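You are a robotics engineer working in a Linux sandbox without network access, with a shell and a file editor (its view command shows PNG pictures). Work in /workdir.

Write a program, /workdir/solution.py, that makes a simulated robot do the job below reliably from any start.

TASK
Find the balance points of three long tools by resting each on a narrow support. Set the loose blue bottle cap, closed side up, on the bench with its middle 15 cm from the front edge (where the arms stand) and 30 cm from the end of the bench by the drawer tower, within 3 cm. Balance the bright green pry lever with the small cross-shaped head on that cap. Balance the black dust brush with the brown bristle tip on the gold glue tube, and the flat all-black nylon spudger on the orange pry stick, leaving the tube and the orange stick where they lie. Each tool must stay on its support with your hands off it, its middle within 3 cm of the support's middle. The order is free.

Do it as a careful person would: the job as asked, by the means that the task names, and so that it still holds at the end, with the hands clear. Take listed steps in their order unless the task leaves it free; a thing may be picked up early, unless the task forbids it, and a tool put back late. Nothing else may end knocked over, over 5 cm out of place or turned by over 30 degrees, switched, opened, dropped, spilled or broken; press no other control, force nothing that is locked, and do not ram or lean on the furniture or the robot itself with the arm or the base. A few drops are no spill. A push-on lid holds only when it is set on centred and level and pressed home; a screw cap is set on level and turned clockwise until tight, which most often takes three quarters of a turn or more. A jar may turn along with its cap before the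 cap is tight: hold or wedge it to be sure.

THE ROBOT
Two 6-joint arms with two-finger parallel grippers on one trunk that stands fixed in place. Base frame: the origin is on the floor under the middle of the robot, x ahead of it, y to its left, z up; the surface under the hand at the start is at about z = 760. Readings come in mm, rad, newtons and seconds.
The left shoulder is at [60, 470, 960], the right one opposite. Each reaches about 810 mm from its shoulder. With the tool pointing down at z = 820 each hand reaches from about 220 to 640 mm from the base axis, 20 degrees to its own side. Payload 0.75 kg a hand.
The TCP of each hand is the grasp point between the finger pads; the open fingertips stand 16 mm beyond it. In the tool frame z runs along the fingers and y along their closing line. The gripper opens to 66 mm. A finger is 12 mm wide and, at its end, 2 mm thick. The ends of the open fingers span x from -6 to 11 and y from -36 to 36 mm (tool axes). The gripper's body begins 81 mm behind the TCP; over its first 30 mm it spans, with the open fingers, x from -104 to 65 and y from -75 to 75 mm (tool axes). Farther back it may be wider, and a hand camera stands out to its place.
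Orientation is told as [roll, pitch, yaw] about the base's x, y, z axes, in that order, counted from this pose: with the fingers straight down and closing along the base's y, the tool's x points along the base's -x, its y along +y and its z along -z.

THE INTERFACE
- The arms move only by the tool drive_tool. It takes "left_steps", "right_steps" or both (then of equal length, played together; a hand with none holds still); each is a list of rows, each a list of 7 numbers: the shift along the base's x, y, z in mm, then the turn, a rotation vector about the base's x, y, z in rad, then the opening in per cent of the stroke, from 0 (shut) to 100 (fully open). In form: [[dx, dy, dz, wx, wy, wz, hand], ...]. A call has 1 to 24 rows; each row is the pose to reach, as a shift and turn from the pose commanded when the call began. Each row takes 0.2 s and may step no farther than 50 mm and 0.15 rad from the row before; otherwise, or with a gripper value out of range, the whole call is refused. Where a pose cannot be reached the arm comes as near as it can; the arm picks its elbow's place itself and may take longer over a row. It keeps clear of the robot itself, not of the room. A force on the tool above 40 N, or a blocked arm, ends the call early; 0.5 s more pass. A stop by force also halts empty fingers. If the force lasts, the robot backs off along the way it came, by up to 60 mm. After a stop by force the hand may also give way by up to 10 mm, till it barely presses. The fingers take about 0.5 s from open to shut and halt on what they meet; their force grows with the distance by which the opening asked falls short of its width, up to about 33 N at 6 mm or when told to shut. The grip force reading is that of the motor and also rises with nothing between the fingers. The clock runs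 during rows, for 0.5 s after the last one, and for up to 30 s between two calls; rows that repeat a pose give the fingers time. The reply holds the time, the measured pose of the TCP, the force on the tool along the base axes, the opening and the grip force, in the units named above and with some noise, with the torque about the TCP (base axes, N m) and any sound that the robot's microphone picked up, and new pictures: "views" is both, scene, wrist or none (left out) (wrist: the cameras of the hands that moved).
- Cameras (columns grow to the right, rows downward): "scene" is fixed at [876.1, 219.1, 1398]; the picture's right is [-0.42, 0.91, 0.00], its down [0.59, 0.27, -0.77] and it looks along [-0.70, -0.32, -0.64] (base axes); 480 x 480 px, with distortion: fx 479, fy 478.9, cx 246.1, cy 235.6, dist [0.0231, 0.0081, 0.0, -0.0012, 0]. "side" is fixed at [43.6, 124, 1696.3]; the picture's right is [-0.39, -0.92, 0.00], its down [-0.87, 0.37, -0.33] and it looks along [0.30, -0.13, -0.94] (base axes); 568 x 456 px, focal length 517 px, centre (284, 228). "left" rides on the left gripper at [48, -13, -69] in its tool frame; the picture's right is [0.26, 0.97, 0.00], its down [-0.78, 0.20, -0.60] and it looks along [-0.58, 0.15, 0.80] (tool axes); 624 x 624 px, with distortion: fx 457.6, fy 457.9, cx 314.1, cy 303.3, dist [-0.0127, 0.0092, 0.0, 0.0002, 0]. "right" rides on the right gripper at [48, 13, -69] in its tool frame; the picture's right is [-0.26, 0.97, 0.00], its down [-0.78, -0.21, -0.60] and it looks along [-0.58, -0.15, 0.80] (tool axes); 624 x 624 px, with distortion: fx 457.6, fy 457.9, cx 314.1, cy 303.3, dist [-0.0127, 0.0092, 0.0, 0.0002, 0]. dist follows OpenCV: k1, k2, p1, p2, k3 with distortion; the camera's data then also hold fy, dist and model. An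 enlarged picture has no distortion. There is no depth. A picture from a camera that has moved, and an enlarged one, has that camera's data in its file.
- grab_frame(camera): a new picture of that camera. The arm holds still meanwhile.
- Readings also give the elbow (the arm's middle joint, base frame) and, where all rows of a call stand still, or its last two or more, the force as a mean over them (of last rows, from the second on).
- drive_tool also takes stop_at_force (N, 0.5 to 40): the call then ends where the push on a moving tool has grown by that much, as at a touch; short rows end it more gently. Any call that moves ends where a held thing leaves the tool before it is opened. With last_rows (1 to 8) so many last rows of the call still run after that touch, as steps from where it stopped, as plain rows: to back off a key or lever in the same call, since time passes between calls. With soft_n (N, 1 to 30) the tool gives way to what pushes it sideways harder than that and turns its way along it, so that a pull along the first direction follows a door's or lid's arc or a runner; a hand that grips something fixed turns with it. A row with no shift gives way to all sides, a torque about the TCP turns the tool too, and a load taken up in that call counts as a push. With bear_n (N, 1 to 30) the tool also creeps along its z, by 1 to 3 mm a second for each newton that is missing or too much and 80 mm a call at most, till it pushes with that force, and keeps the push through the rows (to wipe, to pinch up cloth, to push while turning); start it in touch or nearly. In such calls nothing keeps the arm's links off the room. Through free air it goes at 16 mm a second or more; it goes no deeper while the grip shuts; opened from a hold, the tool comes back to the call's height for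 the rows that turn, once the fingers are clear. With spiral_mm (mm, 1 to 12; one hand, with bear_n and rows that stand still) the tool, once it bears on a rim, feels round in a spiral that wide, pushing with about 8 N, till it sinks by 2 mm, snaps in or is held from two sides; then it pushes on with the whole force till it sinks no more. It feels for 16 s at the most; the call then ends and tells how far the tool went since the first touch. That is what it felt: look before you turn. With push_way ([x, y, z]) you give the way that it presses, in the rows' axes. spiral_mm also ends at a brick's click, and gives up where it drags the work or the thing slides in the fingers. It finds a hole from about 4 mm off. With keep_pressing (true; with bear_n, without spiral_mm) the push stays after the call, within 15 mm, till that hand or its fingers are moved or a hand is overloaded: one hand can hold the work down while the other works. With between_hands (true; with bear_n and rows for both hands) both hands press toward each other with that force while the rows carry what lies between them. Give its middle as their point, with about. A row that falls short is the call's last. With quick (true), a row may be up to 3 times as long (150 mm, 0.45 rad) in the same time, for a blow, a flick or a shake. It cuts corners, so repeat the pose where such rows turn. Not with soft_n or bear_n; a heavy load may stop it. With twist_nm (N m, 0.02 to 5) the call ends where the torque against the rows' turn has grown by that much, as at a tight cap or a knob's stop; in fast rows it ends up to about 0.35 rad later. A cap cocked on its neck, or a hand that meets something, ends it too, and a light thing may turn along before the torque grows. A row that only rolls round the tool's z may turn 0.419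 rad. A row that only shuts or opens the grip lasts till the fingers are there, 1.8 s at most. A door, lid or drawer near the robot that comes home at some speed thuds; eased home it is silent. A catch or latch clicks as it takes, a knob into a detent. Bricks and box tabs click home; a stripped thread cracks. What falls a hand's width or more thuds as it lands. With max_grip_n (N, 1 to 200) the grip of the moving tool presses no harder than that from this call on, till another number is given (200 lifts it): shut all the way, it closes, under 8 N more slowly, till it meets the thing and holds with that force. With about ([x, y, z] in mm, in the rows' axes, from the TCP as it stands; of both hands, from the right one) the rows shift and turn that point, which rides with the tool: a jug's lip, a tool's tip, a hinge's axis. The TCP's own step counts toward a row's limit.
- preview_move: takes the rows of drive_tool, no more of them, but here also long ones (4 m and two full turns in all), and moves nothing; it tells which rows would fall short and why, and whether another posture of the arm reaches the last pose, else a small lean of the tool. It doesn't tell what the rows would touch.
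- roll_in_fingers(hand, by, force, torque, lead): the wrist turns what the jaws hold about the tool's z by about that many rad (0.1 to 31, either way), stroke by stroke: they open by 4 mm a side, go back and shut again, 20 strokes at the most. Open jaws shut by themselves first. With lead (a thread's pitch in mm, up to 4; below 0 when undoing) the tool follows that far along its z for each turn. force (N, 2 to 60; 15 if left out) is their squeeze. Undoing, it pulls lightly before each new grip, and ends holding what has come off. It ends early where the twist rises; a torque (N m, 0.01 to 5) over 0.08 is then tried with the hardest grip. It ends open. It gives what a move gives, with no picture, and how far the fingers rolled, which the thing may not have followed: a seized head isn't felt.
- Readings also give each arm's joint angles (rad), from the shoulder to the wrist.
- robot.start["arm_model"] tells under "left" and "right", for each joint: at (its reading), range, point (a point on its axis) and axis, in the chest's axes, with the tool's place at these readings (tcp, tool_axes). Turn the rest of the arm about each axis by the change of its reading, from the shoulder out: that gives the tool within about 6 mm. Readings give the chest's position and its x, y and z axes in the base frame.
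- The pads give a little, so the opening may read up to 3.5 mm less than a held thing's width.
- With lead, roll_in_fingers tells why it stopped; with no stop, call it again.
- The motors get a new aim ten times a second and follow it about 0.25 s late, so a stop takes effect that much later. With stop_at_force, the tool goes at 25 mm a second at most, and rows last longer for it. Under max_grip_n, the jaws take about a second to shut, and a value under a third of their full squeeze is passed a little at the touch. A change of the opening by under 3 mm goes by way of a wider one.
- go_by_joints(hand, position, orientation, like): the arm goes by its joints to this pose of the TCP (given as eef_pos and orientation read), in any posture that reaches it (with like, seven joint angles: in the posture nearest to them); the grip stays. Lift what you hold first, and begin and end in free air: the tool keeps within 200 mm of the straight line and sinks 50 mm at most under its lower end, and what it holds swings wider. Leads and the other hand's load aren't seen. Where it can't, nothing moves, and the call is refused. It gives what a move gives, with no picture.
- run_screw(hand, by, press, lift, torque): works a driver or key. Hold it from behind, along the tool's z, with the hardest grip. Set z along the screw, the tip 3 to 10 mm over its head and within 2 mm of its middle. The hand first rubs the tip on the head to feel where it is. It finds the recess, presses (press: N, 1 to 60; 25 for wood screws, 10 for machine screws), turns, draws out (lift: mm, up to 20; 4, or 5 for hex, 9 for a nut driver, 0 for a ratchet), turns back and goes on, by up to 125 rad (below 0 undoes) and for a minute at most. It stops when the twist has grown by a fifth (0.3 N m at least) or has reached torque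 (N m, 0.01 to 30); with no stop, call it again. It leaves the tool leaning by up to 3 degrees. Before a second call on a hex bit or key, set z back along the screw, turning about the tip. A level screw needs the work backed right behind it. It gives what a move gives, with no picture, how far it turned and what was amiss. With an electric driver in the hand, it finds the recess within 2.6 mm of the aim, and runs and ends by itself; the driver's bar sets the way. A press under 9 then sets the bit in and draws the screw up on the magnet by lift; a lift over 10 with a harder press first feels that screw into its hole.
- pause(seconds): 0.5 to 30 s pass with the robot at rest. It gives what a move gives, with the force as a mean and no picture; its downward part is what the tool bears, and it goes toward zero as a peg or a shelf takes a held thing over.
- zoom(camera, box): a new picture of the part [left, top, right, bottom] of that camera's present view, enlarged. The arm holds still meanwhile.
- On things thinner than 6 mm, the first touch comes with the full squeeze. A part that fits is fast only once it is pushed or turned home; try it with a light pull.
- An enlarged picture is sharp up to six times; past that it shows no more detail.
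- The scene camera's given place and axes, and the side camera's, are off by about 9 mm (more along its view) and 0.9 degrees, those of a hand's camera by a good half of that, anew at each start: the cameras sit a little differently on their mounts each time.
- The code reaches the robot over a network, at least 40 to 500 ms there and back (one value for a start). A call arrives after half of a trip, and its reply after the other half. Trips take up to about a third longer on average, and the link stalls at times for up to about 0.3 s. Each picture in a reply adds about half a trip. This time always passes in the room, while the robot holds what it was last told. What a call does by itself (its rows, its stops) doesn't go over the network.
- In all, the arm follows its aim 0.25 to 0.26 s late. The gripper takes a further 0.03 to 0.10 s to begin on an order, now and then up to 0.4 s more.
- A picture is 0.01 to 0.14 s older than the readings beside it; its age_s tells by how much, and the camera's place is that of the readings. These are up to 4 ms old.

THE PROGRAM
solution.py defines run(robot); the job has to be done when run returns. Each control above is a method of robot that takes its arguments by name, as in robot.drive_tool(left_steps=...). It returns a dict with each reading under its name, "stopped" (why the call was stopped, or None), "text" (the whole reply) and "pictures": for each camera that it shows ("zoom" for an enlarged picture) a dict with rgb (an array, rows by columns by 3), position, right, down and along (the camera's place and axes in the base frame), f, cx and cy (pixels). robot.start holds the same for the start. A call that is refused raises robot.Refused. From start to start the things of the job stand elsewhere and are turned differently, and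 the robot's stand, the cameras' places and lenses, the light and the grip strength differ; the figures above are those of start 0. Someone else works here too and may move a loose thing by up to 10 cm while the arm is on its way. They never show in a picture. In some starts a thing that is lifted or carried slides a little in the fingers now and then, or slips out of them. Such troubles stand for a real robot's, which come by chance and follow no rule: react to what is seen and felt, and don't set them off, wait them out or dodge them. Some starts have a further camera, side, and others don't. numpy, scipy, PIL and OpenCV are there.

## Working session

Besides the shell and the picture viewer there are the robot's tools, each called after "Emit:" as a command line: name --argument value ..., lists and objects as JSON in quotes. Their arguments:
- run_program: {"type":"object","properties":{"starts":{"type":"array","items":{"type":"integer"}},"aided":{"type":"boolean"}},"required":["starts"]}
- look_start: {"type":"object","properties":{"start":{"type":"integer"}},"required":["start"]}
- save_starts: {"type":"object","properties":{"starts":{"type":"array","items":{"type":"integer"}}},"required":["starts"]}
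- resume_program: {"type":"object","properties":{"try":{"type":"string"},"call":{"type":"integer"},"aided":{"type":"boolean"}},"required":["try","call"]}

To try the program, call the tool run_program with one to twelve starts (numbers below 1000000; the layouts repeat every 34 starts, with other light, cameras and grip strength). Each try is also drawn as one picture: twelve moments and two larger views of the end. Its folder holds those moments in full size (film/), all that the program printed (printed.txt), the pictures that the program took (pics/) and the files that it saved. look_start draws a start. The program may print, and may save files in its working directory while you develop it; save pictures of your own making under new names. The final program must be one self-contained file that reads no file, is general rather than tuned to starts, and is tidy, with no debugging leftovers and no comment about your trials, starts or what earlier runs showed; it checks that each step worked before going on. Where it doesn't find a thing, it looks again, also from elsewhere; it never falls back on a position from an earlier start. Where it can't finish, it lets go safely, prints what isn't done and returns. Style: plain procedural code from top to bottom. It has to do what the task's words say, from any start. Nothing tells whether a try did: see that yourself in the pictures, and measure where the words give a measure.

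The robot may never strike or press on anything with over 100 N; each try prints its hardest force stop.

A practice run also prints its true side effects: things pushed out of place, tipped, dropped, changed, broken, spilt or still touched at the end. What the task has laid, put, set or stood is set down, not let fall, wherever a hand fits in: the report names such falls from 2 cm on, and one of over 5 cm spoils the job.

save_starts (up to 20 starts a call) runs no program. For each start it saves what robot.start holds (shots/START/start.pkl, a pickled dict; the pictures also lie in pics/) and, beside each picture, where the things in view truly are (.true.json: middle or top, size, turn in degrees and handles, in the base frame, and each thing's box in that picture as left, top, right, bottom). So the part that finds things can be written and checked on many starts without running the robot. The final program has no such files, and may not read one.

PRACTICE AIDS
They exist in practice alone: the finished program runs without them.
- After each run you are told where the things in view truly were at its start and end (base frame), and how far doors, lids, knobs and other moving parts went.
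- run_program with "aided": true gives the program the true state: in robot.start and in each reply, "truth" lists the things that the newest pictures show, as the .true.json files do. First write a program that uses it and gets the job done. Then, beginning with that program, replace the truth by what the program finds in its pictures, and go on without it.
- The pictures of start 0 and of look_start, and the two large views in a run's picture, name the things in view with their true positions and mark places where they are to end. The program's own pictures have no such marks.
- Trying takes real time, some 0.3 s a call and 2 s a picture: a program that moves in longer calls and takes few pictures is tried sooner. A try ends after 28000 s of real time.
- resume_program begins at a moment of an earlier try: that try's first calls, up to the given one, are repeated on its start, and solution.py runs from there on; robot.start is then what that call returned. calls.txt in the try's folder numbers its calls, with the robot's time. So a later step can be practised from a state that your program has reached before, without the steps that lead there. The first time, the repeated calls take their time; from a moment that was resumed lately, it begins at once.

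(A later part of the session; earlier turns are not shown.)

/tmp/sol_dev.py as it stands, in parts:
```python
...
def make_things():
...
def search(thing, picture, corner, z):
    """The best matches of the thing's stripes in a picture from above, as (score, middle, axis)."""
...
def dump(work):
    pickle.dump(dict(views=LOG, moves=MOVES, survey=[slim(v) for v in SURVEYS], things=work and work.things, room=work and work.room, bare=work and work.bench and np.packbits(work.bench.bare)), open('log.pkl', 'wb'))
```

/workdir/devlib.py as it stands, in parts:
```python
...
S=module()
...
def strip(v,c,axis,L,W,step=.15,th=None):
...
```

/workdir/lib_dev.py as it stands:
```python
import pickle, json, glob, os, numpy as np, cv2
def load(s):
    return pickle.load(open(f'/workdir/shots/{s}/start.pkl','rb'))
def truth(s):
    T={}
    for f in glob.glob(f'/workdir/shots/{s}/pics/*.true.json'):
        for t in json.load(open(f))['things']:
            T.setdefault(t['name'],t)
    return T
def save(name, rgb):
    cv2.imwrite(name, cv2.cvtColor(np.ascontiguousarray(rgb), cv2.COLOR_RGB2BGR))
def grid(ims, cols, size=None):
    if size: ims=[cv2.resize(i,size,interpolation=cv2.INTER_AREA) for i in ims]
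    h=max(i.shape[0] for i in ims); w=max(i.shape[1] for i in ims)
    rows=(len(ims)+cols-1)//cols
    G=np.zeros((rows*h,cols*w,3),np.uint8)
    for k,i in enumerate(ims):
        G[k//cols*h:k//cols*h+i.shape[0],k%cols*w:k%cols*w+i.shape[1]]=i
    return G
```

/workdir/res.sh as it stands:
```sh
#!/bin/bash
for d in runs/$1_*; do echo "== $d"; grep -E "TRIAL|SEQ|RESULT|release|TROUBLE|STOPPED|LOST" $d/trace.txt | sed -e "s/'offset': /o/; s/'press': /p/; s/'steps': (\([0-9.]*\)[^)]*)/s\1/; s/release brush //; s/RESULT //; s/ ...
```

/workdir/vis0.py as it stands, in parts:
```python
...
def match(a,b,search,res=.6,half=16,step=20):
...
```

```bash
cd /workdir && cat src/e_look.py src/g_main.py src/y_trace.py
```

```text
# ---------------------------------------------------------------- looking

def others(work, thing):
    return [other for other in work.things.values() if other is not thing and other.middle is not None]


def follow_load(arm):
    """Keep the held thing's place in step with the hand."""
    if arm.held:
        (tip, rot), (point, axes), thing = fingertips(arm), arm.held.hold, arm.held.thing
        thing.axis = rot @ axes[:, 0]
        thing.middle = tip + rot @ point - thing.balance * thing.axis


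def see(work, arm, tip, rot, **options):
    """Move, take a hand picture and locate it."""
    view = make_view(arm, move(arm, tip, rot, views="wrist", **options))
    mask_fingers(view)
    follow_load(arm)
    view.located = locate(work.bench, view, [box_of(thing) for thing in others(work, None)])
    follow_load(arm)
    TRACE("see", work, arm, view, tip, rot)
    return view


def rise(arm, z=SAFE_Z):
    tip, rot = fingertips(arm)
    if tip[2] < z - 15:
        move(arm, np.r_[tip[:2], z], rot)


def park(arm):
    spot = np.array([280.0, 400.0 * arm.sign, 970.0])
    if np.linalg.norm(fingertips(arm)[0] - spot) > 40:
        rise(arm)
        move(arm, spot, hand_axes(0.0), pace=40.0)


def call_on(work, arm):
    """Get the other arm out of the way and this one up to a safe height."""
    for other in work.arms:
        if other is not arm:
            park(other)
    rise(arm)


def survey(work, shift=0.0):
    """Pictures of the whole working area from high up."""
    views = []
    for arm in work.arms:
        rise(arm, 985.0)
    for arm in work.arms:
        call_on(work, arm)
        arm.grip = 100.0
        for x, y, z, yaw, pitch in SURVEY[arm.side]:
            tip, rot = np.array([x + shift, y, z]), hand_axes(yaw, pitch)
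            views.append(see(work, arm, tip, rot) if work.bench else make_view(arm, move(arm, tip, rot, views="wrist")))
    TRACE("survey", work, views)
    return views


def find_edge(bench, picture, angles, offsets, span):
    """The line at which the bare cloth ends in a step of colour: its inward normal and its offset."""
    soft, best = cv2.GaussianBlur(picture, (0, 0), 3.0), (0.15, None, None)
    for angle in angles:
        inward, along = heading(angle), heading(angle + np.pi / 2)
        lines = offsets[:, None, None] * inward + np.linspace(*span, 50)[:, None] * along
        inner, outer = (map_values(soft, lines + side * inward) for side in (4, -4))
        step = np.linalg.norm((inner - outer)[..., :3] @ TONES.T, axis=2) * (inner[..., 3] + outer[..., 3] > 1.98)
        inner, outer = (map_values(bench.bare, lines + side * inward).mean(axis=1) for side in (25, -25))
        score = np.tanh(step / 0.5).mean(axis=1) * ramp(inner, 0.1, 0.5) * (1 - outer)
        if score.max() > best[0]:
            best = (score.max(), angle, offsets[score.argmax()])
    return best[1:]


def measure_bench(work, views):
    """Find the place for the cap from the bench's edges, and how far every place is from bulky things."""
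    picture = top_picture(views, MAP_CORNER, MAP_SIZE.astype(int), BENCH_Z, [])
    angle, front = find_edge(work.bench, picture, np.radians(np.arange(-10, 10.1, 0.5)), np.arange(140.0, 380), (-330, 300))
    if angle is None:
        return
    _, end = find_edge(work.bench, picture, [angle + np.pi / 2], np.arange(-720.0, -150), (-front - 130, -front - 15))
    if end is None:
        return
    work.goal = (front + 150) * heading(angle) + (end + 300) * heading(angle + np.pi / 2) + BENCH_Z * UP
    covered = (~work.bench.bare[::4, ::4]).astype(np.uint8)
    covered[:int((front + 60 - MAP_CORNER[0]) / 2)] = 0
    covered = cv2.morphologyEx(covered, cv2.MORPH_OPEN, cv2.getStructuringElement(cv2.MORPH_ELLIPSE, (23, 23)))
    work.room = 2 * cv2.distanceTransform(1 - covered, cv2.DIST_L2, 3)
    TRACE("bench", work, front, end, angle)


def matches_on_cloth(work, thing, views, corner, shape, z):
    """The best matches of the thing that have bare cloth on both sides."""
    kept = []
    for score, middle, axis in search(thing, top_picture(views, corner, shape, z, others(work, thing)), corner, z):
        beside = np.outer(thing.wide + np.arange(10, 40, 5), frame_of(axis)[:, 1])[:, None]
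        bare = min(map_values(work.bench.bare, spine(thing, middle, axis, 15) + side * beside).mean() for side in (-1, 1))
        kept.append((score * ramp(bare, 0.0, 0.45), middle, axis))
    kept.sort(key=lambda match: -match[0])
    return [match for match in kept[:3] if match[0] > max(0.35, 0.75 * kept[0][0])]


def find_roughly(work, thing, views):
    """Find the thing anywhere in the survey's pictures."""
    best = (0.04, None, None)
    for score, middle, axis in matches_on_cloth(work, thing, views, np.array([150.0, -600.0]), (500, 1100),
                                                BENCH_Z + thing.rest):
        near = sorted(views, key=lambda view: np.linalg.norm(view.pos - middle))[:3]
        poses = [(fit_outline(thing, middle, axis, [view], 5, 8), view) for view in near]
        clear, pose = max(((clearness(thing, *pose, [view]), pose) for pose, view in poses), key=lambda pair: pair[0])
        if score ** 2 * clear > best[0]:
            best = (score ** 2 * clear, *pose)
    thing.middle, thing.axis = best[1:]
    TRACE("rough", work, thing, best[0])


def viewpoints(work, thing):
    """An arm, its tool axes and two places from which its camera sees all of the thing from either side."""
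    left = frame_of(thing.axis)[:, 1]
    points = spine(thing, thing.middle, thing.axis * (1 + 12 / thing.half), 9)
    points = np.r_[points + (thing.wide + 6) * left, points - (thing.wide + 6) * left]
    facing = np.arctan(thing.axis[1] / (thing.axis[0] or 1e-9))
    best = (np.inf,)
    for arm, yaw, pitch, roll in product(work.arms, (0.0, facing / 2, facing), (0.2, 0.0, -0.2, -0.4), (-0.3, 0.0, 0.3)):
        rot = hand_axes(yaw, pitch, roll)
        offset, axes = arm.mount
        change = 0.0 if np.linalg.norm(fingertips(arm)[0] - thing.middle) < 250 else 0.2
        for height, back, aside in product((200, 240), (0, 40, 80, 120, 170), (-25, 0, 25)):
            centre = np.r_[thing.middle[:2], BENCH_Z + height] - back * heading(yaw) + aside * heading(yaw + np.pi / 2)
            cost = change + (back / 200) ** 2 + (height - 200) / 200 + (pitch ** 2 + roll ** 2) + 0.1 * yaw ** 2
            tips = []
            for camera in (centre + 42 * left, centre - 42 * left):
                tips.append(camera - rot @ (offset - TIP))
                if cost < best[0]:
                    cost += 4 * np.mean(sample(arm.free, pixels(arm.lens, camera, rot @ axes, points)) == 0)
                    cost += strain(arm, tips[-1], rot) + ramp(tips[-1][2] + (BODY @ rot[2])[:4].min(), 950, 935) * 3
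            if cost < best[0]:
                best = (cost, arm, rot, tips)
    if best[0] == np.inf:
        raise RuntimeError("the %s is out of reach" % thing.name)
    return best[1:]


def look_closely(work, thing):
    """Measure the thing in two close pictures.  False if it isn't about where it was."""
    arm, rot, tips = viewpoints(work, thing)
    call_on(work, arm)
    arm.grip = 100.0
    tips.sort(key=lambda tip: np.linalg.norm(tip - fingertips(arm)[0]))
    views = [see(work, arm, tip, rot) for tip in tips]
    work.last_views = views
    best = (0.07, None, None)
    corner, shape = thing.middle[:2] - thing.half - 110, (int(2 * thing.half) + 220,) * 2
    for pair in (views, views[::-1]):
        for score, middle, axis in matches_on_cloth(work, thing, pair[:1], corner, shape, thing.middle[2]):
            for way in (1, -1) if thing.section == "top" else (1,):
                if thing.name in SUPPORTS:
                    pose = fit_in_space(thing, middle, way * axis, pair)
                else:
                    pose = fit_outline(thing, middle, axis, pair, 6, 10)
                rating = score * clearness(thing, *pose, views)
                if rating > best[0]:
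                    best = (rating, *pose)
    TRACE("close", work, thing, best, views)
    if best[1] is None or not all(view.located for view in views):
        return False
    moved = np.linalg.norm((best[1] - thing.middle)[:2]) > 20
    thing.middle, thing.axis = best[1:]
    line = spine(thing, thing.middle, thing.axis, 30)
    if (line[:, 2].max() < BENCH_Z + thing.rest + 4 and thing.name in SUPPORTS
            and all(gaps(line * [1, 1, 0], other).min() > 0 for other in others(work, thing))):
        thing.middle, thing.axis = fit_outline(thing, np.r_[thing.middle[:2], BENCH_Z + thing.rest],
                                               unit(thing.axis * [1, 1, 0]), views, 2, 3)
    return not moved


def look_at(work, thing):
    """Measure the thing, hunting for it where it has gone."""
    for attempt in range(5):
        if thing.middle is None or attempt in (2, 4):
            find_roughly(work, thing, survey(work, 8.0 * attempt))
        if thing.middle is not None and look_closely(work, thing):
            return
    thing.middle = None
    raise RuntimeError("the %s wasn't found" % thing.name)


# ---------------------------------------------------------------- the job

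def get_ready(robot):
    """Survey the bench: calibrate the cameras, map the cloth, and find the edges and the things."""
    work = SimpleNamespace(arms=[make_arm(robot, "left"), make_arm(robot, "right")], things=make_things(),
                           bench=None, goal=None, room=None)
    views = survey(work)
    for arm in work.arms:
        own = [view for view in views if view.arm is arm]
        find_mount(arm, own)
        for view in own:
            mask_fingers(view)
        arm.lens, arm.free = own[0].lens, own[0].free
    work.bench = map_bench(views)
    measure_bench(work, views)
    for thing in work.things.values():
        find_roughly(work, thing, views)
    return work


import pickle, time
LOG = []
NOTE = []
def say(*a):
    NOTE.append(' '.join(str(x) for x in a))
    open('trace.txt', 'a').write(NOTE[-1] + '\n')
def r1(x): return np.round(np.asarray(x, float), 1).tolist()
def slim(view):
    return SimpleNamespace(side=view.arm.side, mount=view.arm.mount, **{k: v for k, v in vars(view).items() if k not in ('arm', 'log')})
def TRACE(kind, *a):
    if kind == 'see':
        work, arm, view, tip, rot = a
        t, r = fingertips(arm)
        view.number = len(LOG); LOG.append(slim(view)); LOG[-1].tip, LOG[-1].tool = t, r
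        LOG[-1].held = arm.held and (arm.held.thing.name, arm.held.hold)
        say(' see', view.number, arm.side, 'ok' if view.located else 'LOST', 'aim', r1(tip - BENCH_Z * UP), 'err', r1(t - tip), r1(turn_vector(r @ rot.T) * 57.3), 'shift', r1(arm.shift), r1(turn_vector(arm.twist) * 57.3), 'w', arm.width, 'F', r1(arm.force))
    elif kind == 'move':
        arm, path, aims, last, learn = a
        MOVES.append(dict(side=arm.side, path=np.array(path), aims=np.array(aims), last=last, q=arm.q.copy(), learn=learn, force=arm.force.copy(), view=len(LOG), jac=forward(arm, arm.q)[2], held=bool(arm.held)))
    elif kind == 'survey':
        if a[0].bench is None: SURVEYS.extend(a[1])
    elif kind == 'bench': say('bench', r1(a[1:3]), r1(a[3] * 57.3), 'goal', r1(a[0].goal))
    elif kind == 'rough':
        th = a[1]; say('rough', th.name, '%.2f' % a[2], None if th.middle is None else (r1(th.middle), r1(np.degrees(np.arctan2(th.axis[1], th.axis[0])))))
    elif kind == 'close':
        work, th, best, views = a
        say('close', th.name, '%.2f' % best[0], None if best[1] is None else (r1(best[1] - BENCH_Z * UP), r1(np.degrees(np.arctan2(best[2][1], best[2][0]))), 'tilt', r1(best[2][2] * th.half)))
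        LOG[-1].fit = (th.name, best)
    elif kind == 'plan':
        work, th, (cost, arm, tip, rot, point, frame) = a
        hold = hold_of(th, tip, rot)
        say('plan', th.name, '%.2f' % cost, arm.side, r1(tip), np.round(hand_angles(rot), 2), 'hold', r1(hold[0]), 'end', np.round(hand_angles(frame @ hold[1].T), 2))
    elif kind == 'still': say('  still', a[0].name, '%.2f' % a[1], r1((a[2] - a[0].middle) @ frame_of(a[0].axis)))
    elif kind == 'grip': say('grip', a[2].name, a[1].width, r1(fingertips(a[1])[0]))
    elif kind == 'release':
        work, arm, th, point, frame = a
        t, r = fingertips(arm)
        say('release', th.name, 'off', r1((t + r @ arm.held.hold[0] - point) @ frame_of(frame[:, 0])), 'slope', r1((r @ arm.held.hold[1])[2, 0] * th.half), 'hand', np.round(hand_angles(r), 2))
    else: say(kind, *a)
SURVEYS = []
MOVES = []
def dump(work):
    pickle.dump(dict(views=LOG, moves=MOVES, survey=[slim(v) for v in SURVEYS], things=work and work.things, room=work and work.room, bare=work and work.bench and np.packbits(work.bench.bare)), open('log.pkl', 'wb'))
```

```bash
cd /workdir && cat src/f_handle.py; cat src/z_brush.py 2>/dev/null || cat z_brush.py
```

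```text
# ---------------------------------------------------------------- handling

def opening_for(thing):
    return 54.0 if thing.name == "cap" else 19.0


def crowding(points, things):
    """A cost for the points coming near any of these things."""
    return sum(2 * ramp(gaps(points, thing).min(), 5.0, -1.0) for thing in things)


def hand_cost(work, arm, thing, tip, rot):
    """A cost for having the hand there: for the arm's reach, the fingers' room and the gripper's room."""
    cost = strain(arm, tip, rot)
    if cost < np.inf:
        fingers = np.array([(x, side * (opening_for(thing) / 2 + 2 + 0.45 * up), -up)
                            for x in (-6, 2, 10) for side in (-1, 1) for up in (0, 8, 16)])
        body = tip + BODY @ rot.T
        cost += crowding(tip + fingers @ rot.T, others(work, thing))
        cost += 0.6 * ramp(map_values(work.room, body).min(), 30.0, 0.0) + 3 * ramp(body[:, 2].min() - BENCH_Z, 35, 20)
    return cost


def grasps(work, thing):
    """Ways to take hold of the thing, cheapest first, as (cost, arm, fingertips, tool axes)."""
    if thing.name == "cap":
        ways = [(heading(yaw), 0.0) for yaw in np.arange(-1.2, 1.3, 0.3)]
    else:
        ways = [(way * thing.axis, offset) for way in (1, -1) for offset in thing.offsets]
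    found = []
    for arm, (ahead, offset), pitch, roll in product(work.arms, ways, (0.15, 0, -0.15, -0.3, -0.42, -0.55), (0, -0.1, 0.1)):
        frame = frame_of(ahead)
        rot = frame @ hand_axes(0.0, pitch, roll)
        above_foot = 5 * abs(np.sin(pitch)) + 8 * abs(roll) + (3.0 if thing.name == "cap" else 0.0)
        tip = thing.middle + thing.balance * thing.axis + offset * ahead + (above_foot - thing.rest) * frame[:, 2]
        tip[2] = max(tip[2], BENCH_Z + above_foot)
        cost = 2 * abs(pitch) + 80 * roll ** 2 + (offset / 80) ** 2 + 0.05 * hand_angles(rot)[0] ** 2
        found.append((cost + hand_cost(work, arm, thing, tip, rot), arm, tip, rot))
    return sorted(found, key=lambda grasp: grasp[0])


def resting_places(work, thing):
    """Ways to set the thing down, cheapest first, as (cost, its balance point, its axes).

    The brush has six flats.  It is rolled from having two of them upright to having one on the seat.
    """
    support = work.things.get(SUPPORTS.get(thing.name))
    if support is None:
        return [(0.0, work.goal + thing.rest * UP, turn([0, 0, yaw])) for yaw in np.arange(-np.pi, np.pi, np.pi / 12)]
    around = [other for other in others(work, thing) if other is not support]
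    axes, places = frame_of(support.axis), []
    for (spot, normal, yaw, cost), way in product(support.seats, (1, -1)):
        ahead, normal = way * axes @ heading(yaw), axes @ unit(normal)
        normal = unit(normal - (normal @ ahead) * ahead)
        point = support.middle + axes @ spot - support.rest * UP + thing.rest * normal
        underside = spine(thing, point - thing.balance * ahead - thing.rest * UP, ahead, 40)
        cost += crowding(underside, around) + ramp(map_values(work.room, underside).min(), 12, 0)
        frame = np.c_[ahead, np.cross(normal, ahead), normal]
        if thing.name == "brush":
            frame = turn(0.46 * unit(np.cross(normal, UP) @ ahead * ahead)) @ frame
        places.append((cost, point, frame))
    return sorted(places, key=lambda place: place[0])


def hold_of(thing, tip, rot):
    """The thing's balance point and axes in the tool frame, once the jaws have centred and squared it."""
    point = rot.T @ (thing.middle + thing.balance * thing.axis - tip) * [1, 0, 1]
    ahead = unit(np.cross(rot[:, 1], UP)) if thing.name == "cap" else thing.axis
    ahead = unit(rot.T @ ahead * [1, 0, 1])
    left = np.array([0.0, -np.sign(ahead[0]), 0.0])
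    return point, np.c_[ahead, left, np.cross(ahead, left)]


def hand_for(hold, point, frame):
    """Fingertips and tool axes that put the held thing's balance point and axes there."""
    rot = frame @ hold[1].T
    return point - rot @ hold[0], rot


def plan(work, thing, places):
    """The best grasp together with the best of these places for it."""
    best = (np.inf,)
    for grasp_cost, arm, tip, rot in grasps(work, thing):
        hold = hold_of(thing, tip, rot)
        for place_cost, point, frame in places:
            cost = grasp_cost + place_cost
            if cost >= best[0]:
                break
            end_tip, end_rot = hand_for(hold, point, frame)
            cost += 0.05 * (hand_angles(end_rot) - hand_angles(rot))[0] ** 2 + hand_cost(work, arm, thing, end_tip, end_rot)
            if cost < best[0]:
                best = (cost, arm, tip, rot, point, frame)
    if best[0] == np.inf:
        raise RuntimeError("no arm can take the %s to its place" % thing.name)
    TRACE("plan", work, thing, best)
    return best[1:]


def is_still_there(thing, view):
    middle, axis = fit_outline(thing, thing.middle, thing.axis, [view], 3.0, 3.0 if thing.name == "cap" else 0.0)
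    clear = clearness(thing, middle, axis, [view])
    TRACE("still", thing, clear, middle, axis)
    return clear > 0.15


def pick_up(work, arm, thing, tip, rot):
    call_on(work, arm)
    arm.grip = 100.0 * opening_for(thing) / STROKE
    move(arm, np.r_[tip[:2], SAFE_Z], rot)
    for height, pace in ((45.0, 20.0), (20.0 if thing.name == "cap" else 11.0, 10.0)):
        if not is_still_there(thing, see(work, arm, tip + height * UP, rot, pace=pace)):
            raise RuntimeError("the %s isn't where it was" % thing.name)
    if abs((fingertips(arm)[0] - tip) @ rot[:, 1]) > 1.5:
        move(arm, tip + height * UP, rot)
    see(work, arm, tip - 0.5 * UP, rot, pace=3.0, learn=False)
    for _ in range(2):
        if fingertips(arm)[0][2] > tip[2] + 1.0:
            see(work, arm, tip - 1.0 * UP, rot, pace=2.0, learn=False)
    set_grip(arm, 0.0, max_grip_n=thing.squeeze)
    TRACE("grip", work, arm, thing)
    width = 2 * np.interp(0.0, thing.shape[:, 0], thing.shape[:, 1])
    if not width - 4.0 < arm.width < width + 3.0:
        raise RuntimeError("the jaws missed the %s" % thing.name)
    arm.held = SimpleNamespace(thing=thing, hold=hold_of(thing, *fingertips(arm)), taken_at=fingertips(arm))


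def carry_height(work, thing, start, end):
    """How high the thing's underside has to go to pass over whatever lies near its way."""
    way = np.linspace(start, end, 30) * [1, 1, 0]
    tops = [spine(other, other.middle, other.axis)[:, 2].max() + other.rest for other in others(work, thing)
            if gaps(way, other).min() < thing.half + 35]
    if map_values(work.room, way).min() < thing.half + 10:
        tops.append(BENCH_Z + 15)
    return max(tops + [BENCH_Z + 4, start[2] - thing.rest, end[2] - thing.rest]) + 11.0


def let_go(arm):
    """Open the jaws little by little, so that nothing starts to roll, and draw the fingers back."""
    arm.held = None
    for step in STEPS:
        set_grip(arm, arm.width + step)
    tip, rot = fingertips(arm)
    move(arm, tip + 30 * unit(UP - (UP @ rot[:, 1]) * rot[:, 1]), rot, pace=8.0, learn=False)


def set_down(work, arm, point, frame):
    """Carry the held thing to its resting spot, lower it there by sight and let go."""
    thing, hold = arm.held.thing, arm.held.hold
    support = work.things.get(SUPPORTS.get(thing.name))
    start = thing.middle + thing.balance * thing.axis
    height = carry_height(work, thing, start, point) + thing.rest
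    tip, rot = fingertips(arm)
    see(work, arm, tip + (height - start[2]) * UP, rot, pace=6.0, learn=False)
    if thing.name == "brush" and arm.width > 7.5 - 0.047 * abs(hold[0] @ hold[1][:, 0]):
        roll = 0.52 if start[2] < BENCH_Z + thing.rest + 1.0 else 0.2
        frame = turn(roll * unit(np.cross(frame[:, 2], UP) @ frame[:, 0] * frame[:, 0])) @ frame
    view = see(work, arm, *hand_for(hold, np.r_[point[:2], height], frame), pace=15.0)
    if support is not None and not is_still_there(support, view):
        raise RuntimeError("the %s isn't where it was" % support.name)
    for _ in range(4):
        tip, rot = hand_for(hold, point + 4.0 * UP, frame)
        see(work, arm, tip, rot, pace=5.0)
        if np.all(np.abs((fingertips(arm)[0] - tip) @ frame_of(frame[:, 0])) < thing.tolerance):
            break
    for _ in range(3):
        tip, rot = hand_for(hold, point - thing.press * UP, frame)
        see(work, arm, tip, rot, pace=1.5, learn=False)
        if fingertips(arm)[0][2] < tip[2] + 0.7:
            break
    TRACE("release", work, arm, thing, point, frame)
    let_go(arm)


STEPS = (3.3, 6.6, 9.9, 13.2)


VARIANTS = [dict(offset=28, press=1.2, side=1, st=(13,)), dict(offset=-28, press=2.0, side=-1, st=(4.6, 4.6, 4.6)), dict(offset=28, press=2.0, side=1, st=(4.6, 4.6, 4.6)),
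            dict(offset=-28, press=2.0, side=-1, st=(13,)), dict(offset=28, press=1.2, side=1, st=(4.6, 4.6, 4.6)), dict(offset=28, press=2.0, side=1, st=(13,))]

def run(robot):
    import traceback
    global STEPS
    work = None
    last = [None]
    shown = [None]
    seq = []
    tubeat = []
    class Spy:
        start = robot.start
        def drive_tool(self, **k):
            side = 'left' if 'left_steps' in k else 'right'
            grip_only = not np.any(np.array(k[side + '_steps'])[:, :6])
            r = robot.drive_tool(**k)
            if r['stopped']: say('STOPPED', r['text'][:600])
            for t in r.get('truth') or []:
                if t['name'] == 'glue tube' and work:
                    c = np.array(t['centre'][:2])
                    if tubeat and np.abs(c - tubeat[0]).max() > 0.5:
                        seq.append('[T%+d%+d %s]' % (*(c - tubeat[0]), 'grip' if grip_only else 'z%.0f' % (r[side + '_eef_pos'][2] - 776)))
                    tubeat[:] = [c]
                if t['name'] == 'dust brush' and work:
                    line = '%d,%d,%d r%d f%d' % (*t['centre'], t['tilt'], t['foot_top_z'][0] - 760)
                    if grip_only:
                        if last[0] != shown[0]: seq.append(last[0])
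                        seq.append('>w%.1f' % r[side + '_grip_width'])
                        if line != last[0]: seq.append(line)
                        shown[0] = line
                    last[0] = line
            return r
    try:
        work = get_ready(Spy())
        thing, tube = work.things['brush'], work.things['tube']
        look_at(work, tube); look_at(work, thing)
        first = int(abs(robot.start['left_eef_pos'][0]) * 10) % len(VARIANTS)
        for k in range(6):
            V = VARIANTS[(first + k) % len(VARIANTS)]
            thing.press, STEPS = V['press'], V['st']
            seq.clear()
            try:
                places = resting_places(work, thing)
                side = V['side']
                places = [p for p in places if side * (p[1] - tube.middle) @ frame_of(tube.axis)[:, 1] > 0]
                thing.offsets = (V['offset'],)
                say('TRIAL', V)
                arm, tip, rot, point, frame = plan(work, thing, places)
                pick_up(work, arm, thing, tip, rot)
                set_down(work, arm, point, frame)
                look_at(work, thing)
                old = tube.middle
                tube.middle, tube.axis = fit_outline(tube, tube.middle, tube.axis, work.last_views, 6, 16)
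                f = frame_of(tube.axis)
                a = thing.axis @ f
                say('SEQ', ' '.join(seq), '| end', last[0])
                say('RESULT', 'OK ' if abs(a[2]) < 0.06 and thing.middle[2] > 768 else 'BAD', 'bp', r1((thing.middle + thing.balance * thing.axis - tube.middle) @ f + [0, 0, 9]), 'az', r1(np.degrees(np.arctan2(a[1], a[0]))), 'pitch', r1(np.degrees(a[2])), 'tube moved', r1(np.linalg.norm(tube.middle - old)))
            except RuntimeError as e:
                say('TROUBLE', e)
                for arm in work.arms:
                    if fingertips(arm)[0][2] < 830: let_go(arm)
                look_at(work, tube); look_at(work, thing)
        for arm in work.arms: park(arm)
    except Exception:
        traceback.print_exc()
    dump(work)
```

```bash
cd /workdir && cat devlib.py fitshow.py show.py t30.py; ls runs; ls runs/017_*; nproc; free -g | head -2
```

```text
import pickle, types, numpy as np, cv2, time, glob
from lib_dev import *
np.set_printoptions(precision=2,suppress=True,linewidth=200)
def module(*parts):
    m=types.ModuleType('sol'); src=''.join(open(f).read() for f in sorted(glob.glob('/workdir/src/[a-y]_*.py')))
    open('/tmp/sol_dev.py','w').write(src)
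    exec(compile(src,'/tmp/sol_dev.py','exec'),m.__dict__); return m
S=module()
def survey_from(start,log):
    rb=types.SimpleNamespace(start=start)
    arms={h:S.make_arm(rb,h) for h in ('left','right')}
    V=[]
    for h,r in log:
        S.read_arm(arms[h],r); V.append(S.make_view(arms[h],r))
    for h,a in arms.items():
        vs=[v for v in V if v.arm is a]
        if vs:
            m0=a.mount; ok=S.find_mount(a,vs); print(h,ok,a.mount[0]-m0[0],S.turn_vector(a.mount[1]@m0[1].T)*57.3)
    for v in V: S.mask_fingers(v)
    return arms,V,S.map_bench(V)
import os
def dataset(s, run='008', fresh=False):
    """survey + located close views, cached"""
    cache=f'/tmp/ds_{run}_{s}.pkl'
    LOG,T,_=pickle.load(open(f'/workdir/runs/{run}_start{s}/log.pkl','rb'))
    if os.path.exists(cache) and not fresh: return (*pickle.load(open(cache,'rb')),T)
    arms,V,bench=survey_from(load(s),[(h,r) for t,h,r in LOG if t=='survey'])
    for v in V: v.tag='survey'
    for t,h,r in LOG:
        if t=='survey': continue
        a=arms[h]; S.read_arm(a,r); v=S.make_view(a,r); S.mask_fingers(v); S.set_pose(v,a.shift,a.twist); v.ok=S.locate(bench,v); v.tag=t; V.append(v)
    for a in arms.values(): a.robot=None
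    pickle.dump((arms,V,bench),open(cache,'wb'))
    return arms,V,bench,T
NAMES=dict(lever='pry lever',cap='bottle cap',stick='pry stick',tube='glue tube',dish='screw dish',brush='dust brush',spudger='nylon spudger')
def all_sets():
    sets=[(s,*dataset(s)) for s in (23,0,31,10)]
    for s in (6,7): sets.append((s,*pickle.load(open(f'/tmp/sv{s}.pkl','rb')),truth(s)))
    return sets
def strip(v,c,axis,L,W,step=.15,th=None):
    F=S.frame_of(axis)
    s=np.arange(-L,L,step); t=np.arange(W,-W,-step)
    P=c+s[None,:,None]*F[:,0]+t[:,None,None]*F[:,1]
    im=cv2.remap(v.rgb,S.project(v,P).astype(np.float32),None,cv2.INTER_CUBIC)
    if th is not None:
        pts,_=S.silhouette(th,c,axis,v); cam=(v.pos-c)@F
        q=cam+(pts-cam)*(cam[2]/(cam[2]-pts[:,2:]))
        for a,b,_ in q: cv2.circle(im,(int(round((a+L)/step*4)),int(round((W-b)/step*4))),3,(255,0,0),-1,shift=2)
    return im
def runlog(run):
    L=pickle.load(open(f'/workdir/runs/{run}/log.pkl','rb'))
    for v in L['views']+L['survey']:
        v.log=np.log(v.rgb.astype(np.float32)+12); v.arm=types.SimpleNamespace(mount=v.mount,side=v.side)
    return L
import sys
from devlib import *
ims=[]
for arg in sys.argv[1:]:
    run,n=arg.split(':'); n=int(n); L=runlog(run); V=L['views']
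    for v in (V[n-1],V[n]):
        im=v.rgb.copy()
        if hasattr(V[n],'fit') and V[n].fit[1][1] is not None:
            name,(sc,m,a)=V[n].fit; th=S.make_things()[name]
            pts,_=S.silhouette(th,m,a,v)
            for p in S.project(v,m+pts@S.frame_of(a).T)[::2]: cv2.circle(im,tuple(int(round(x)) for x in p),1,(255,0,0),-1)
        cv2.putText(im,f'{run} {v.number}',(5,20),0,0.7,(255,255,0),2); ims.append(im)
save('v/show.png',grid(ims,min(4,len(ims)),(400,400)))
import sys,pickle,numpy as np,cv2
from types import SimpleNamespace
run=sys.argv[1]; nums=[int(a) for a in sys.argv[2].split(',')]; size=int(sys.argv[3]) if len(sys.argv)>3 else 480
L=pickle.load(open(f'runs/{run}/log.pkl','rb'))
ims=[]
for n in nums:
    im=cv2.resize(L['views'][n].rgb,(size,size),interpolation=cv2.INTER_AREA).copy()
    cv2.putText(im,str(n),(5,20),0,0.7,(255,255,0),2); ims.append(im)
c=min(len(ims),max(1,1500//size))
while len(ims)%c: ims.append(np.zeros_like(ims[0]))
g=np.vstack([np.hstack(ims[i:i+c]) for i in range(0,len(ims),c)])
cv2.imwrite('v/show.png',g[...,::-1])
from devlib import *
import types
L=runlog('016_start23')
rb=types.SimpleNamespace(start=load(23))
work=types.SimpleNamespace(arms=[S.make_arm(rb,'left'),S.make_arm(rb,'right')],things=S.make_things(),room=L['room'],goal=np.array([360,-200,760.]))
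for n,t in work.things.items(): t.middle,t.axis=L['things'][n].middle,L['things'][n].axis
b=work.things['brush']; b.middle=np.array([313,10,763.6]); b.axis=S.heading(0)
for p in S.resting_places(work,b): print(p[0],p[1],p[2][:,0],p[2][:,2])
for n in ('brush','spudger','cap','lever'):
    t=time.time(); S.plan(work,work.things[n],S.resting_places(work,work.things[n])); print(S.NOTE[-1],time.time()-t)
003_start0
004_start1
005_start2
006_start6
006_start7
007_start7
008_start0
008_start10
008_start23
008_start31
009_start0
010_start0
011_start0
012_start0
012_start23
013_start0
014_start0
015_start23
016_start10
016_start23
016_start31
017_start36
017_start46
017_start51
017_start63
018_start41
018_start56
018_start66
019_start100
019_start50
019_start75
019_start90
runs/017_start36:
calls.txt
film
film.png
log.pkl
pics
printed.txt
solution.py
trace.txt

runs/017_start46:
calls.txt
film
film.png
log.pkl
pics
printed.txt
solution.py
trace.txt

runs/017_start51:
calls.txt
film
film.png
log.pkl
pics
printed.txt
solution.py
trace.txt

runs/017_start63:
calls.txt
film
film.png
log.pkl
pics
printed.txt
solution.py
trace.txt
2
               total        used        free      shared  buff/cache   available
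Mem:               3           0           3           0           0           3
```

```bash
cd /workdir && ./res.sh 017 | cut -c1-230
```

```text
== runs/017_start36
{o16,p0.5,s3.3} side 1
off [-0.0,0.8,-0.0] slope -0.2 hand [-0.48 -0.16 -0.14]
  355,42,764 r0 f0 >w6.1 354,43,764 r0 f0 437,-56,774 r8 f8 >w8.1 435,-60,772 r13 f-2  >w12.2 435,-62,771 r12 f0  >w16.2 435,-62,771 r12 f0  >w19.1 435,-62,771 r12 f0 | end 427,-76,765 r11 f-2
BAD bp [-38.9,12.9,6.1] az -105.8 pitch 1.7 tube moved 2.4
{o23,p1.3,s1.3} side -1
off [0.5,0.5,-1.2] slope 0.2 hand [ 0.46  0.   -0.14]
  427,-76,765 r11 f-2 >w5.8 428,-75,768 r2 f1 445,-55,773 r9 f9 >w7.8 449,-75,765 r91 f0  >w10.7 449,-75,765 r90 f0  >w13.9 449,-75,765 r90 f0  >w18.8 449,-75,765 r90 f0 | end 449,-75,765 r90 f0
BAD bp [-42.2,-8.4,5.7] az -91.4 pitch -0.9 tube moved 5.1
{o23,p0.5,s1.3} side 1
off [-0.3,0.0,-0.6] slope -0.1 hand [-0.51 -0.14  0.38]
  449,-75,765 r90 f0 >w7.0 448,-75,766 r91 f0 436,-50,773 r112 f6 >w7.5 437,-50,773 r106 f5  >w11.6 435,-52,772 r108 f7  >w14.8 435,-52,772 r108 f7  >w19.7 435,-52,772 r108 f7 | end 435,-52,772 r108 f7
OK  bp [-20.1,4.9,12.9] az -117.4 pitch -0.7 tube moved 0.4
{o23,p0.5,s3.3} side 1
off [1.2,0.3,-4.1] slope 0.4 hand [-0.49 -0.15 -0.13]
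  435,-52,772 r108 f7 >w6.1 436,-51,773 r119 f6 437,-49,774 r111 f-2 >w10.4 435,-53,772 r108 f4  >w13.6 435,-53,772 r108 f4  >w16.5 435,-53,772 r108 f4  >w19.4 435,-53,772 r108 f4 | end 435,-53,772 r108 f4
OK  bp [-21.2,5.5,12.7] az -109.8 pitch 1.9 tube moved 0.3
{o16,p0.5,s1.3} side -1
off [0.5,-0.1,-0.0] slope 0.2 hand [ 0.46 -0.55 -0.14]
  435,-53,772 r108 f4 >w6.4 435,-53,772 r108 f4 446,-50,773 r110 f-3 >w8.1 447,-51,772 r108 f7  >w11.0 447,-51,772 r108 f7  >w14.2 447,-51,772 r108 f7  >w19.1 447,-51,772 r108 f7 | end 447,-51,772 r108 f7
OK  bp [-19.4,-5.0,13.2] az -65.0 pitch -0.6 tube moved 1.1
{o23,p1.3,s3.3} side 1
off [-0.5,0.0,0.1] slope -0.1 hand [-0.5  -0.15 -0.14]
  447,-51,772 r108 f7 >w6.1 447,-50,773 r121 f4 438,-48,776 r112 f0 >w7.8 439,-47,772 r109 f0  >w12.5 438,-49,772 r109 f5  >w16.5 438,-49,772 r109 f5  >w19.7 438,-49,772 r109 f5 | end 438,-49,772 r109 f5
OK  bp [-21.9,4.4,12.6] az -118.1 pitch -0.9 tube moved 4.0
== runs/017_start46
{o16,p0.5,s1.3} side 1
off [-0.3,-1.7,-1.4] slope -0.3 hand [-0.49  0.01 -0.15]
  324,1,764 r0 f0 >w6.2 323,1,764 r0 f0 387,-108,773 r9 f7 >w6.7 386,-108,772 r10 f2  >w10.6 386,-110,771 r12 f3  >w14.1 385,-113,770 r12 f3  >w18.6 385,-112,769 r12 f2 | end 380,-122,765 r11 f0
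BAD bp [-37.0,13.4,5.8] az -118.9 pitch 0.2 tube moved 5.6
{o23,p1.3,s3.3} side 1
off [0.1,-0.7,-1.3] slope 0.0 hand [-0.47 -0.   -0.14]
  380,-122,765 r11 f0 >w6.7 380,-122,765 r11 f0 390,-103,773 r10 f3 >w7.8 390,-105,772 r12 f-1  >w13.0 389,-107,771 r11 f5  >w15.8 389,-107,771 r11 f6  >w19.8 389,-107,771 r11 f6 | end 389,-107,771 r11 f6
OK  bp [-25.0,5.5,11.2] az -114.7 pitch -0.2 tube moved 3.2
{o16,p0.5,s3.3} side -1
off [-0.1,0.3,-0.2] slope -0.1 hand [ 0.49 -0.55 -0.14]
  389,-107,771 r11 f6 >w5.8 390,-106,771 r7 f-1 399,-99,773 r13 f-3 >w10.6 395,-141,763 r30 f-2  >w12.2 395,-141,763 r30 f-2  >w16.2 395,-141,763 r30 f-2  >w19.2 395,-141,763 r30 f-2 | end 395,-141,763 r30 f-2
BAD bp [-60.2,0.3,3.6] az -104.8 pitch 0.0 tube moved 1.5
{o23,p1.3,s1.3} side 1
off [0.4,0.2,-0.6] slope -0.2 hand [-0.49  0.    0.38]
  395,-141,763 r30 f-2 >w7.0 395,-141,764 r30 f-2 392,-98,773 r10 f5 >w7.7 392,-98,773 r12 f6  >w11.5 392,-98,773 r12 f7  >w14.6 392,-98,773 r12 f7  >w19.5 392,-98,773 r12 f7 | end 392,-98,773 r12 f7
OK  bp [-18.1,3.4,13.4] az -118.5 pitch -1.2 tube moved 0.6
{o23,p0.5,s1.3} side 1
off [-0.6,-0.3,-0.6] slope -0.2 hand [-0.46  0.   -0.14]
  392,-98,773 r12 f7 >w6.2 392,-99,773 r2 f6 392,-97,773 r8 f5 >w7.4 392,-97,772 r12 f0  >w10.2 391,-98,771 r11 f5  >w14.2 391,-98,771 r11 f6  >w19.4 391,-98,771 r11 f6 | end 391,-98,771 r11 f6
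OK  bp [-22.4,5.9,11.7] az -116.5 pitch -0.7 tube moved 4.4
{o23,p0.5,s3.3} side -1
off [-0.5,0.2,-0.7] slope -0.3 hand [ 0.51 -0.15 -0.15]
  391,-98,771 r11 f6 >w5.9 393,-97,772 r4 f4 401,-93,773 r13 f3 >w14.1 406,-116,765 r30 f-1  >w12.0 406,-116,765 r30 f-1  >w16.0 406,-116,765 r30 f-1  >w19.0 406,-116,765 r30 f-1 | end 406,-116,765 r30 f-1
BAD bp [-41.6,-5.9,5.8] az -88.1 pitch -0.3 tube moved 2.5
== runs/017_start51
{o16,p0.5,s3.3} side 1
off [-0.9,-0.0,-0.3] slope -0.3 hand [-0.49  0.    0.38]
  337,36,764 r0 f0 >w7.0 337,38,764 r36 f-1 385,-107,773 r14 f8 >w9.7 385,-107,773 r12 f7  >w13.8 385,-107,773 r12 f7  >w16.7 385,-107,773 r12 f7  >w19.7 385,-107,773 r12 f7 | end 385,-107,773 r12 f7
OK  bp [-18.0,5.4,13.7] az -117.3 pitch -0.7 tube moved 0.1
{o23,p1.3,s1.3} side -1
off [0.4,0.1,-0.9] slope 0.0 hand [ 0.47 -0.15 -0.14]
  385,-107,773 r12 f7 >w5.9 384,-109,773 r4 f7 394,-109,773 r10 f-1 >w6.5 397,-107,772 r7 f6  >w10.5 398,-110,768 r11 f-2  >w13.5 398,-110,768 r11 f3  >w18.4 398,-110,768 r11 f3 | end 398,-110,768 r11 f3
OK  bp [-24.2,-8.7,8.4] az -64.3 pitch -0.7 tube moved 5.1
{o23,p0.5,s1.3} side 1
off [-0.7,0.0,-0.1] slope -0.0 hand [-0.49  0.01 -0.15]
  398,-110,768 r11 f3 >w6.5 398,-110,768 r11 f3 385,-102,773 r19 f7 >w7.0 385,-103,770 r12 f1  >w11.1 385,-103,770 r11 f3  >w14.0 385,-103,770 r11 f3  >w19.2 385,-103,770 r11 f3 | end 385,-103,770 r11 f3
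OK  bp [-19.7,4.8,10.7] az -118.3 pitch -1.2 tube moved 1.6
{o23,p0.5,s3.3} side 1
off [-0.2,0.7,-0.2] slope -0.0 hand [-0.48  0.   -0.14]
  385,-103,770 r11 f3 >w6.2 385,-104,770 r3 f2 387,-100,772 r8 f5 >w10.0 387,-102,770 r11 f3  >w13.2 387,-102,770 r11 f4  >w16.2 387,-102,770 r11 f4  >w19.2 387,-102,770 r11 f4 | end 387,-102,770 r11 f4
OK  bp [-19.7,4.2,11.1] az -117.3 pitch -0.9 tube moved 0.6
{o16,p0.5,s1.3} side -1
TROUBLE the tube isn't where it was
{o23,p1.3,s3.3} side 1
off [0.1,1.2,-0.3] slope 0.0 hand [-0.47 -0.   -0.14]
  411,-141,763 r30 f-2 >w6.8 411,-141,764 r31 f-2 388,-91,774 r38 f4 >w9.7 387,-93,772 r12 f7  >w13.5 387,-93,772 r12 f7  >w16.5 387,-93,772 r12 f7  >w19.7 387,-93,772 r12 f7 | end 387,-93,772 r12 f7
OK  bp [-19.1,4.7,13.4] az -116.3 pitch -0.4 tube moved 0.9
== runs/017_start63
{o16,p0.5,s3.3} side 1
off [-0.5,-0.3,-0.2] slope 0.2 hand [-0.5  -0.   -0.15]
  305,32,764 r0 f0 >w6.3 304,33,764 r2 f0 384,-107,773 r7 f9 >w9.7 385,-108,770 r49 f2  >w12.6 385,-108,770 r49 f2  >w16.6 385,-108,770 r49 f2  >w19.5 385,-108,770 r49 f2 | end 384,-108,770 r49 f1
OK  bp [-20.4,6.6,10.8] az -119.9 pitch -1.7 tube moved 2.2
{o23,p1.3,s1.3} side -1
off [0.2,-0.4,-1.4] slope -0.3 hand [ 0.5  -0.15 -0.14]
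  384,-108,770 r49 f1 >w6.1 385,-108,770 r59 f3 395,-107,771 r51 f1 >w7.6 400,-121,765 r157 f-2  >w10.5 400,-121,765 r159 f0  >w13.7 400,-121,765 r160 f0  >w19.5 400,-121,765 r160 f0 | end 400,-121,765 r160 f0
BAD bp [-36.5,-8.7,6.0] az -83.7 pitch -0.4 tube moved 3.1
{o23,p0.5,s1.3} side 1
off [-0.7,-0.0,-0.5] slope -0.3 hand [-0.47  0.    0.38]
  400,-121,765 r160 f0 >w6.9 400,-121,765 r163 f-1 387,-102,772 r175 f6 >w7.3 387,-102,771 r132 f3  >w11.3 387,-103,771 r131 f4  >w14.5 387,-103,771 r131 f4  >w20.4 387,-103,771 r131 f4 | end 387,-103,771 r131 f4
OK  bp [-23.5,5.2,12.1] az -118.6 pitch -1.2 tube moved 5.1
{o23,p0.5,s3.3} side 1
off [0.2,-0.3,-0.7] slope 0.2 hand [-0.46  0.   -0.14]
  387,-103,771 r131 f4 >w6.3 387,-102,772 r122 f2 389,-97,774 r128 f-1 >w8.6 389,-97,773 r132 f5  >w12.6 389,-97,773 r132 f5  >w15.8 389,-97,773 r132 f5  >w19.7 389,-97,773 r132 f5 | end 389,-97,773 r132 f5
OK  bp [-18.0,2.9,14.3] az -120.0 pitch -1.5 tube moved 0.6
{o16,p0.5,s1.3} side -1
off [0.2,-0.4,-0.1] slope -0.2 hand [ 0.51 -0.55 -0.15]
  389,-97,773 r132 f6 >w6.1 389,-97,773 r120 f5 396,-98,773 r129 f5 >w7.1 403,-96,770 r130 f-2  >w11.1 403,-96,770 r130 f-2  >w14.1 403,-96,770 r130 f-2  >w19.1 403,-96,770 r130 f-2 | end 403,-96,770 r130 f-2
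BAD bp [-16.2,-11.7,10.7] az -64.6 pitch -4.8 tube moved 0.4
{o23,p1.3,s3.3} side 1
off [-0.2,-0.6,-1.7] slope -0.2 hand [-0.44  0.01 -0.15]
  403,-96,770 r130 f-2 >w6.3 403,-96,771 r117 f-1 388,-97,771 r126 f6 >w10.3 386,-101,768 r131 f-2  >w13.2 386,-101,768 r131 f-2  >w16.4 386,-101,768 r131 f-2  >w19.3 386,-101,768 r131 f-2 | end 386,-101,768 r131 f-2
BAD bp [-24.1,5.6,9.3] az -112.8 pitch -3.6 tube moved 2.6
```

```bash
cd /workdir && cat > t31.py <<'EOF'
# collect close looks of the brush with the true centre height
from devlib import *
import re,os
out=[]
for run in sorted(os.listdir('runs')):
    if run[:3] not in ('016','017','018','019'): continue
    L=pickle.load(open(f'runs/{run}/log.pkl','rb')); V=L['views']
    lines=open(f'runs/{run}/trace.txt').read().split('\n')
    n=None; first=True
    for i,l in enumerate(lines):
        m=re.match(r' see (\d+)',l)
        if m: n=int(m.group(1))
        if l.startswith('close brush'):
            z=None
            if first: z=763.6; first=False
            elif lines[i+1].startswith('SEQ'): z=float(re.search(r'end -?\d+,-?\d+,(\d+)',lines[i+1]).group(1))+0.5
            if z and V[n].fit[1][1] is not None: out.append((run,n,z,V[n-1],V[n]))
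pickle.dump(out,open('/tmp/brushlooks.pkl','wb'))
e=np.array([o[4].fit[1][1][2]-o[2] for o in out]); print(len(e),np.sort(e).round(1))
for o,x in zip(out,e):
    if abs(x)>1.6: print(o[:3],round(x,1),round(o[4].fit[1][0],2),round(o[4].fit[1][2][2]*87.5,1))
EOF
python t31.py
```

```text
73 [-8.3 -7.  -3.5 -2.  -0.3 -0.2 -0.1 -0.1 -0.   0.   0.1  0.1  0.2  0.2  0.2  0.3  0.3  0.3  0.3  0.3  0.3  0.3  0.3  0.4  0.4  0.4  0.4  0.4  0.4  0.5  0.5  0.5  0.5  0.6  0.6  0.6  0.6  0.6  0.6
  0.7  0.7  0.7  0.7  0.8  0.8  0.8  0.8  0.9  0.9  0.9  0.9  0.9  0.9  0.9  0.9  1.   1.   1.   1.   1.1  1.1  1.1  1.2  1.2  1.2  1.3  1.3  1.4  1.4  1.4  1.5  1.5  1.8]
('016_start23', 3, 763.6) 1.8 0.29 0.0
('018_start41', 3, 763.6) -2.0 0.22 3.2
('018_start66', 33, 765.5) -7.0 0.27 0.9
('018_start66', 72, 769.5) -8.3 0.27 0.4
('019_start75', 3, 763.6) -3.5 0.23 4.7
```

```bash
cd /workdir && cat > t32.py <<'EOF'
from devlib import *
D=pickle.load(open('/tmp/brushlooks.pkl','rb'))
th=S.make_things()['brush']; ims=[]
for run,n,z,a,b in D:
    sc,m,ax=b.fit[1]
    if abs(m[2]-z)>1.9:
        for v in (a,b):
            ims.append(strip(v,m,ax,100,12,.16,th))
save('v/show.png',np.vstack(ims))
EOF
python t32.py
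```

```text
(no output)
```

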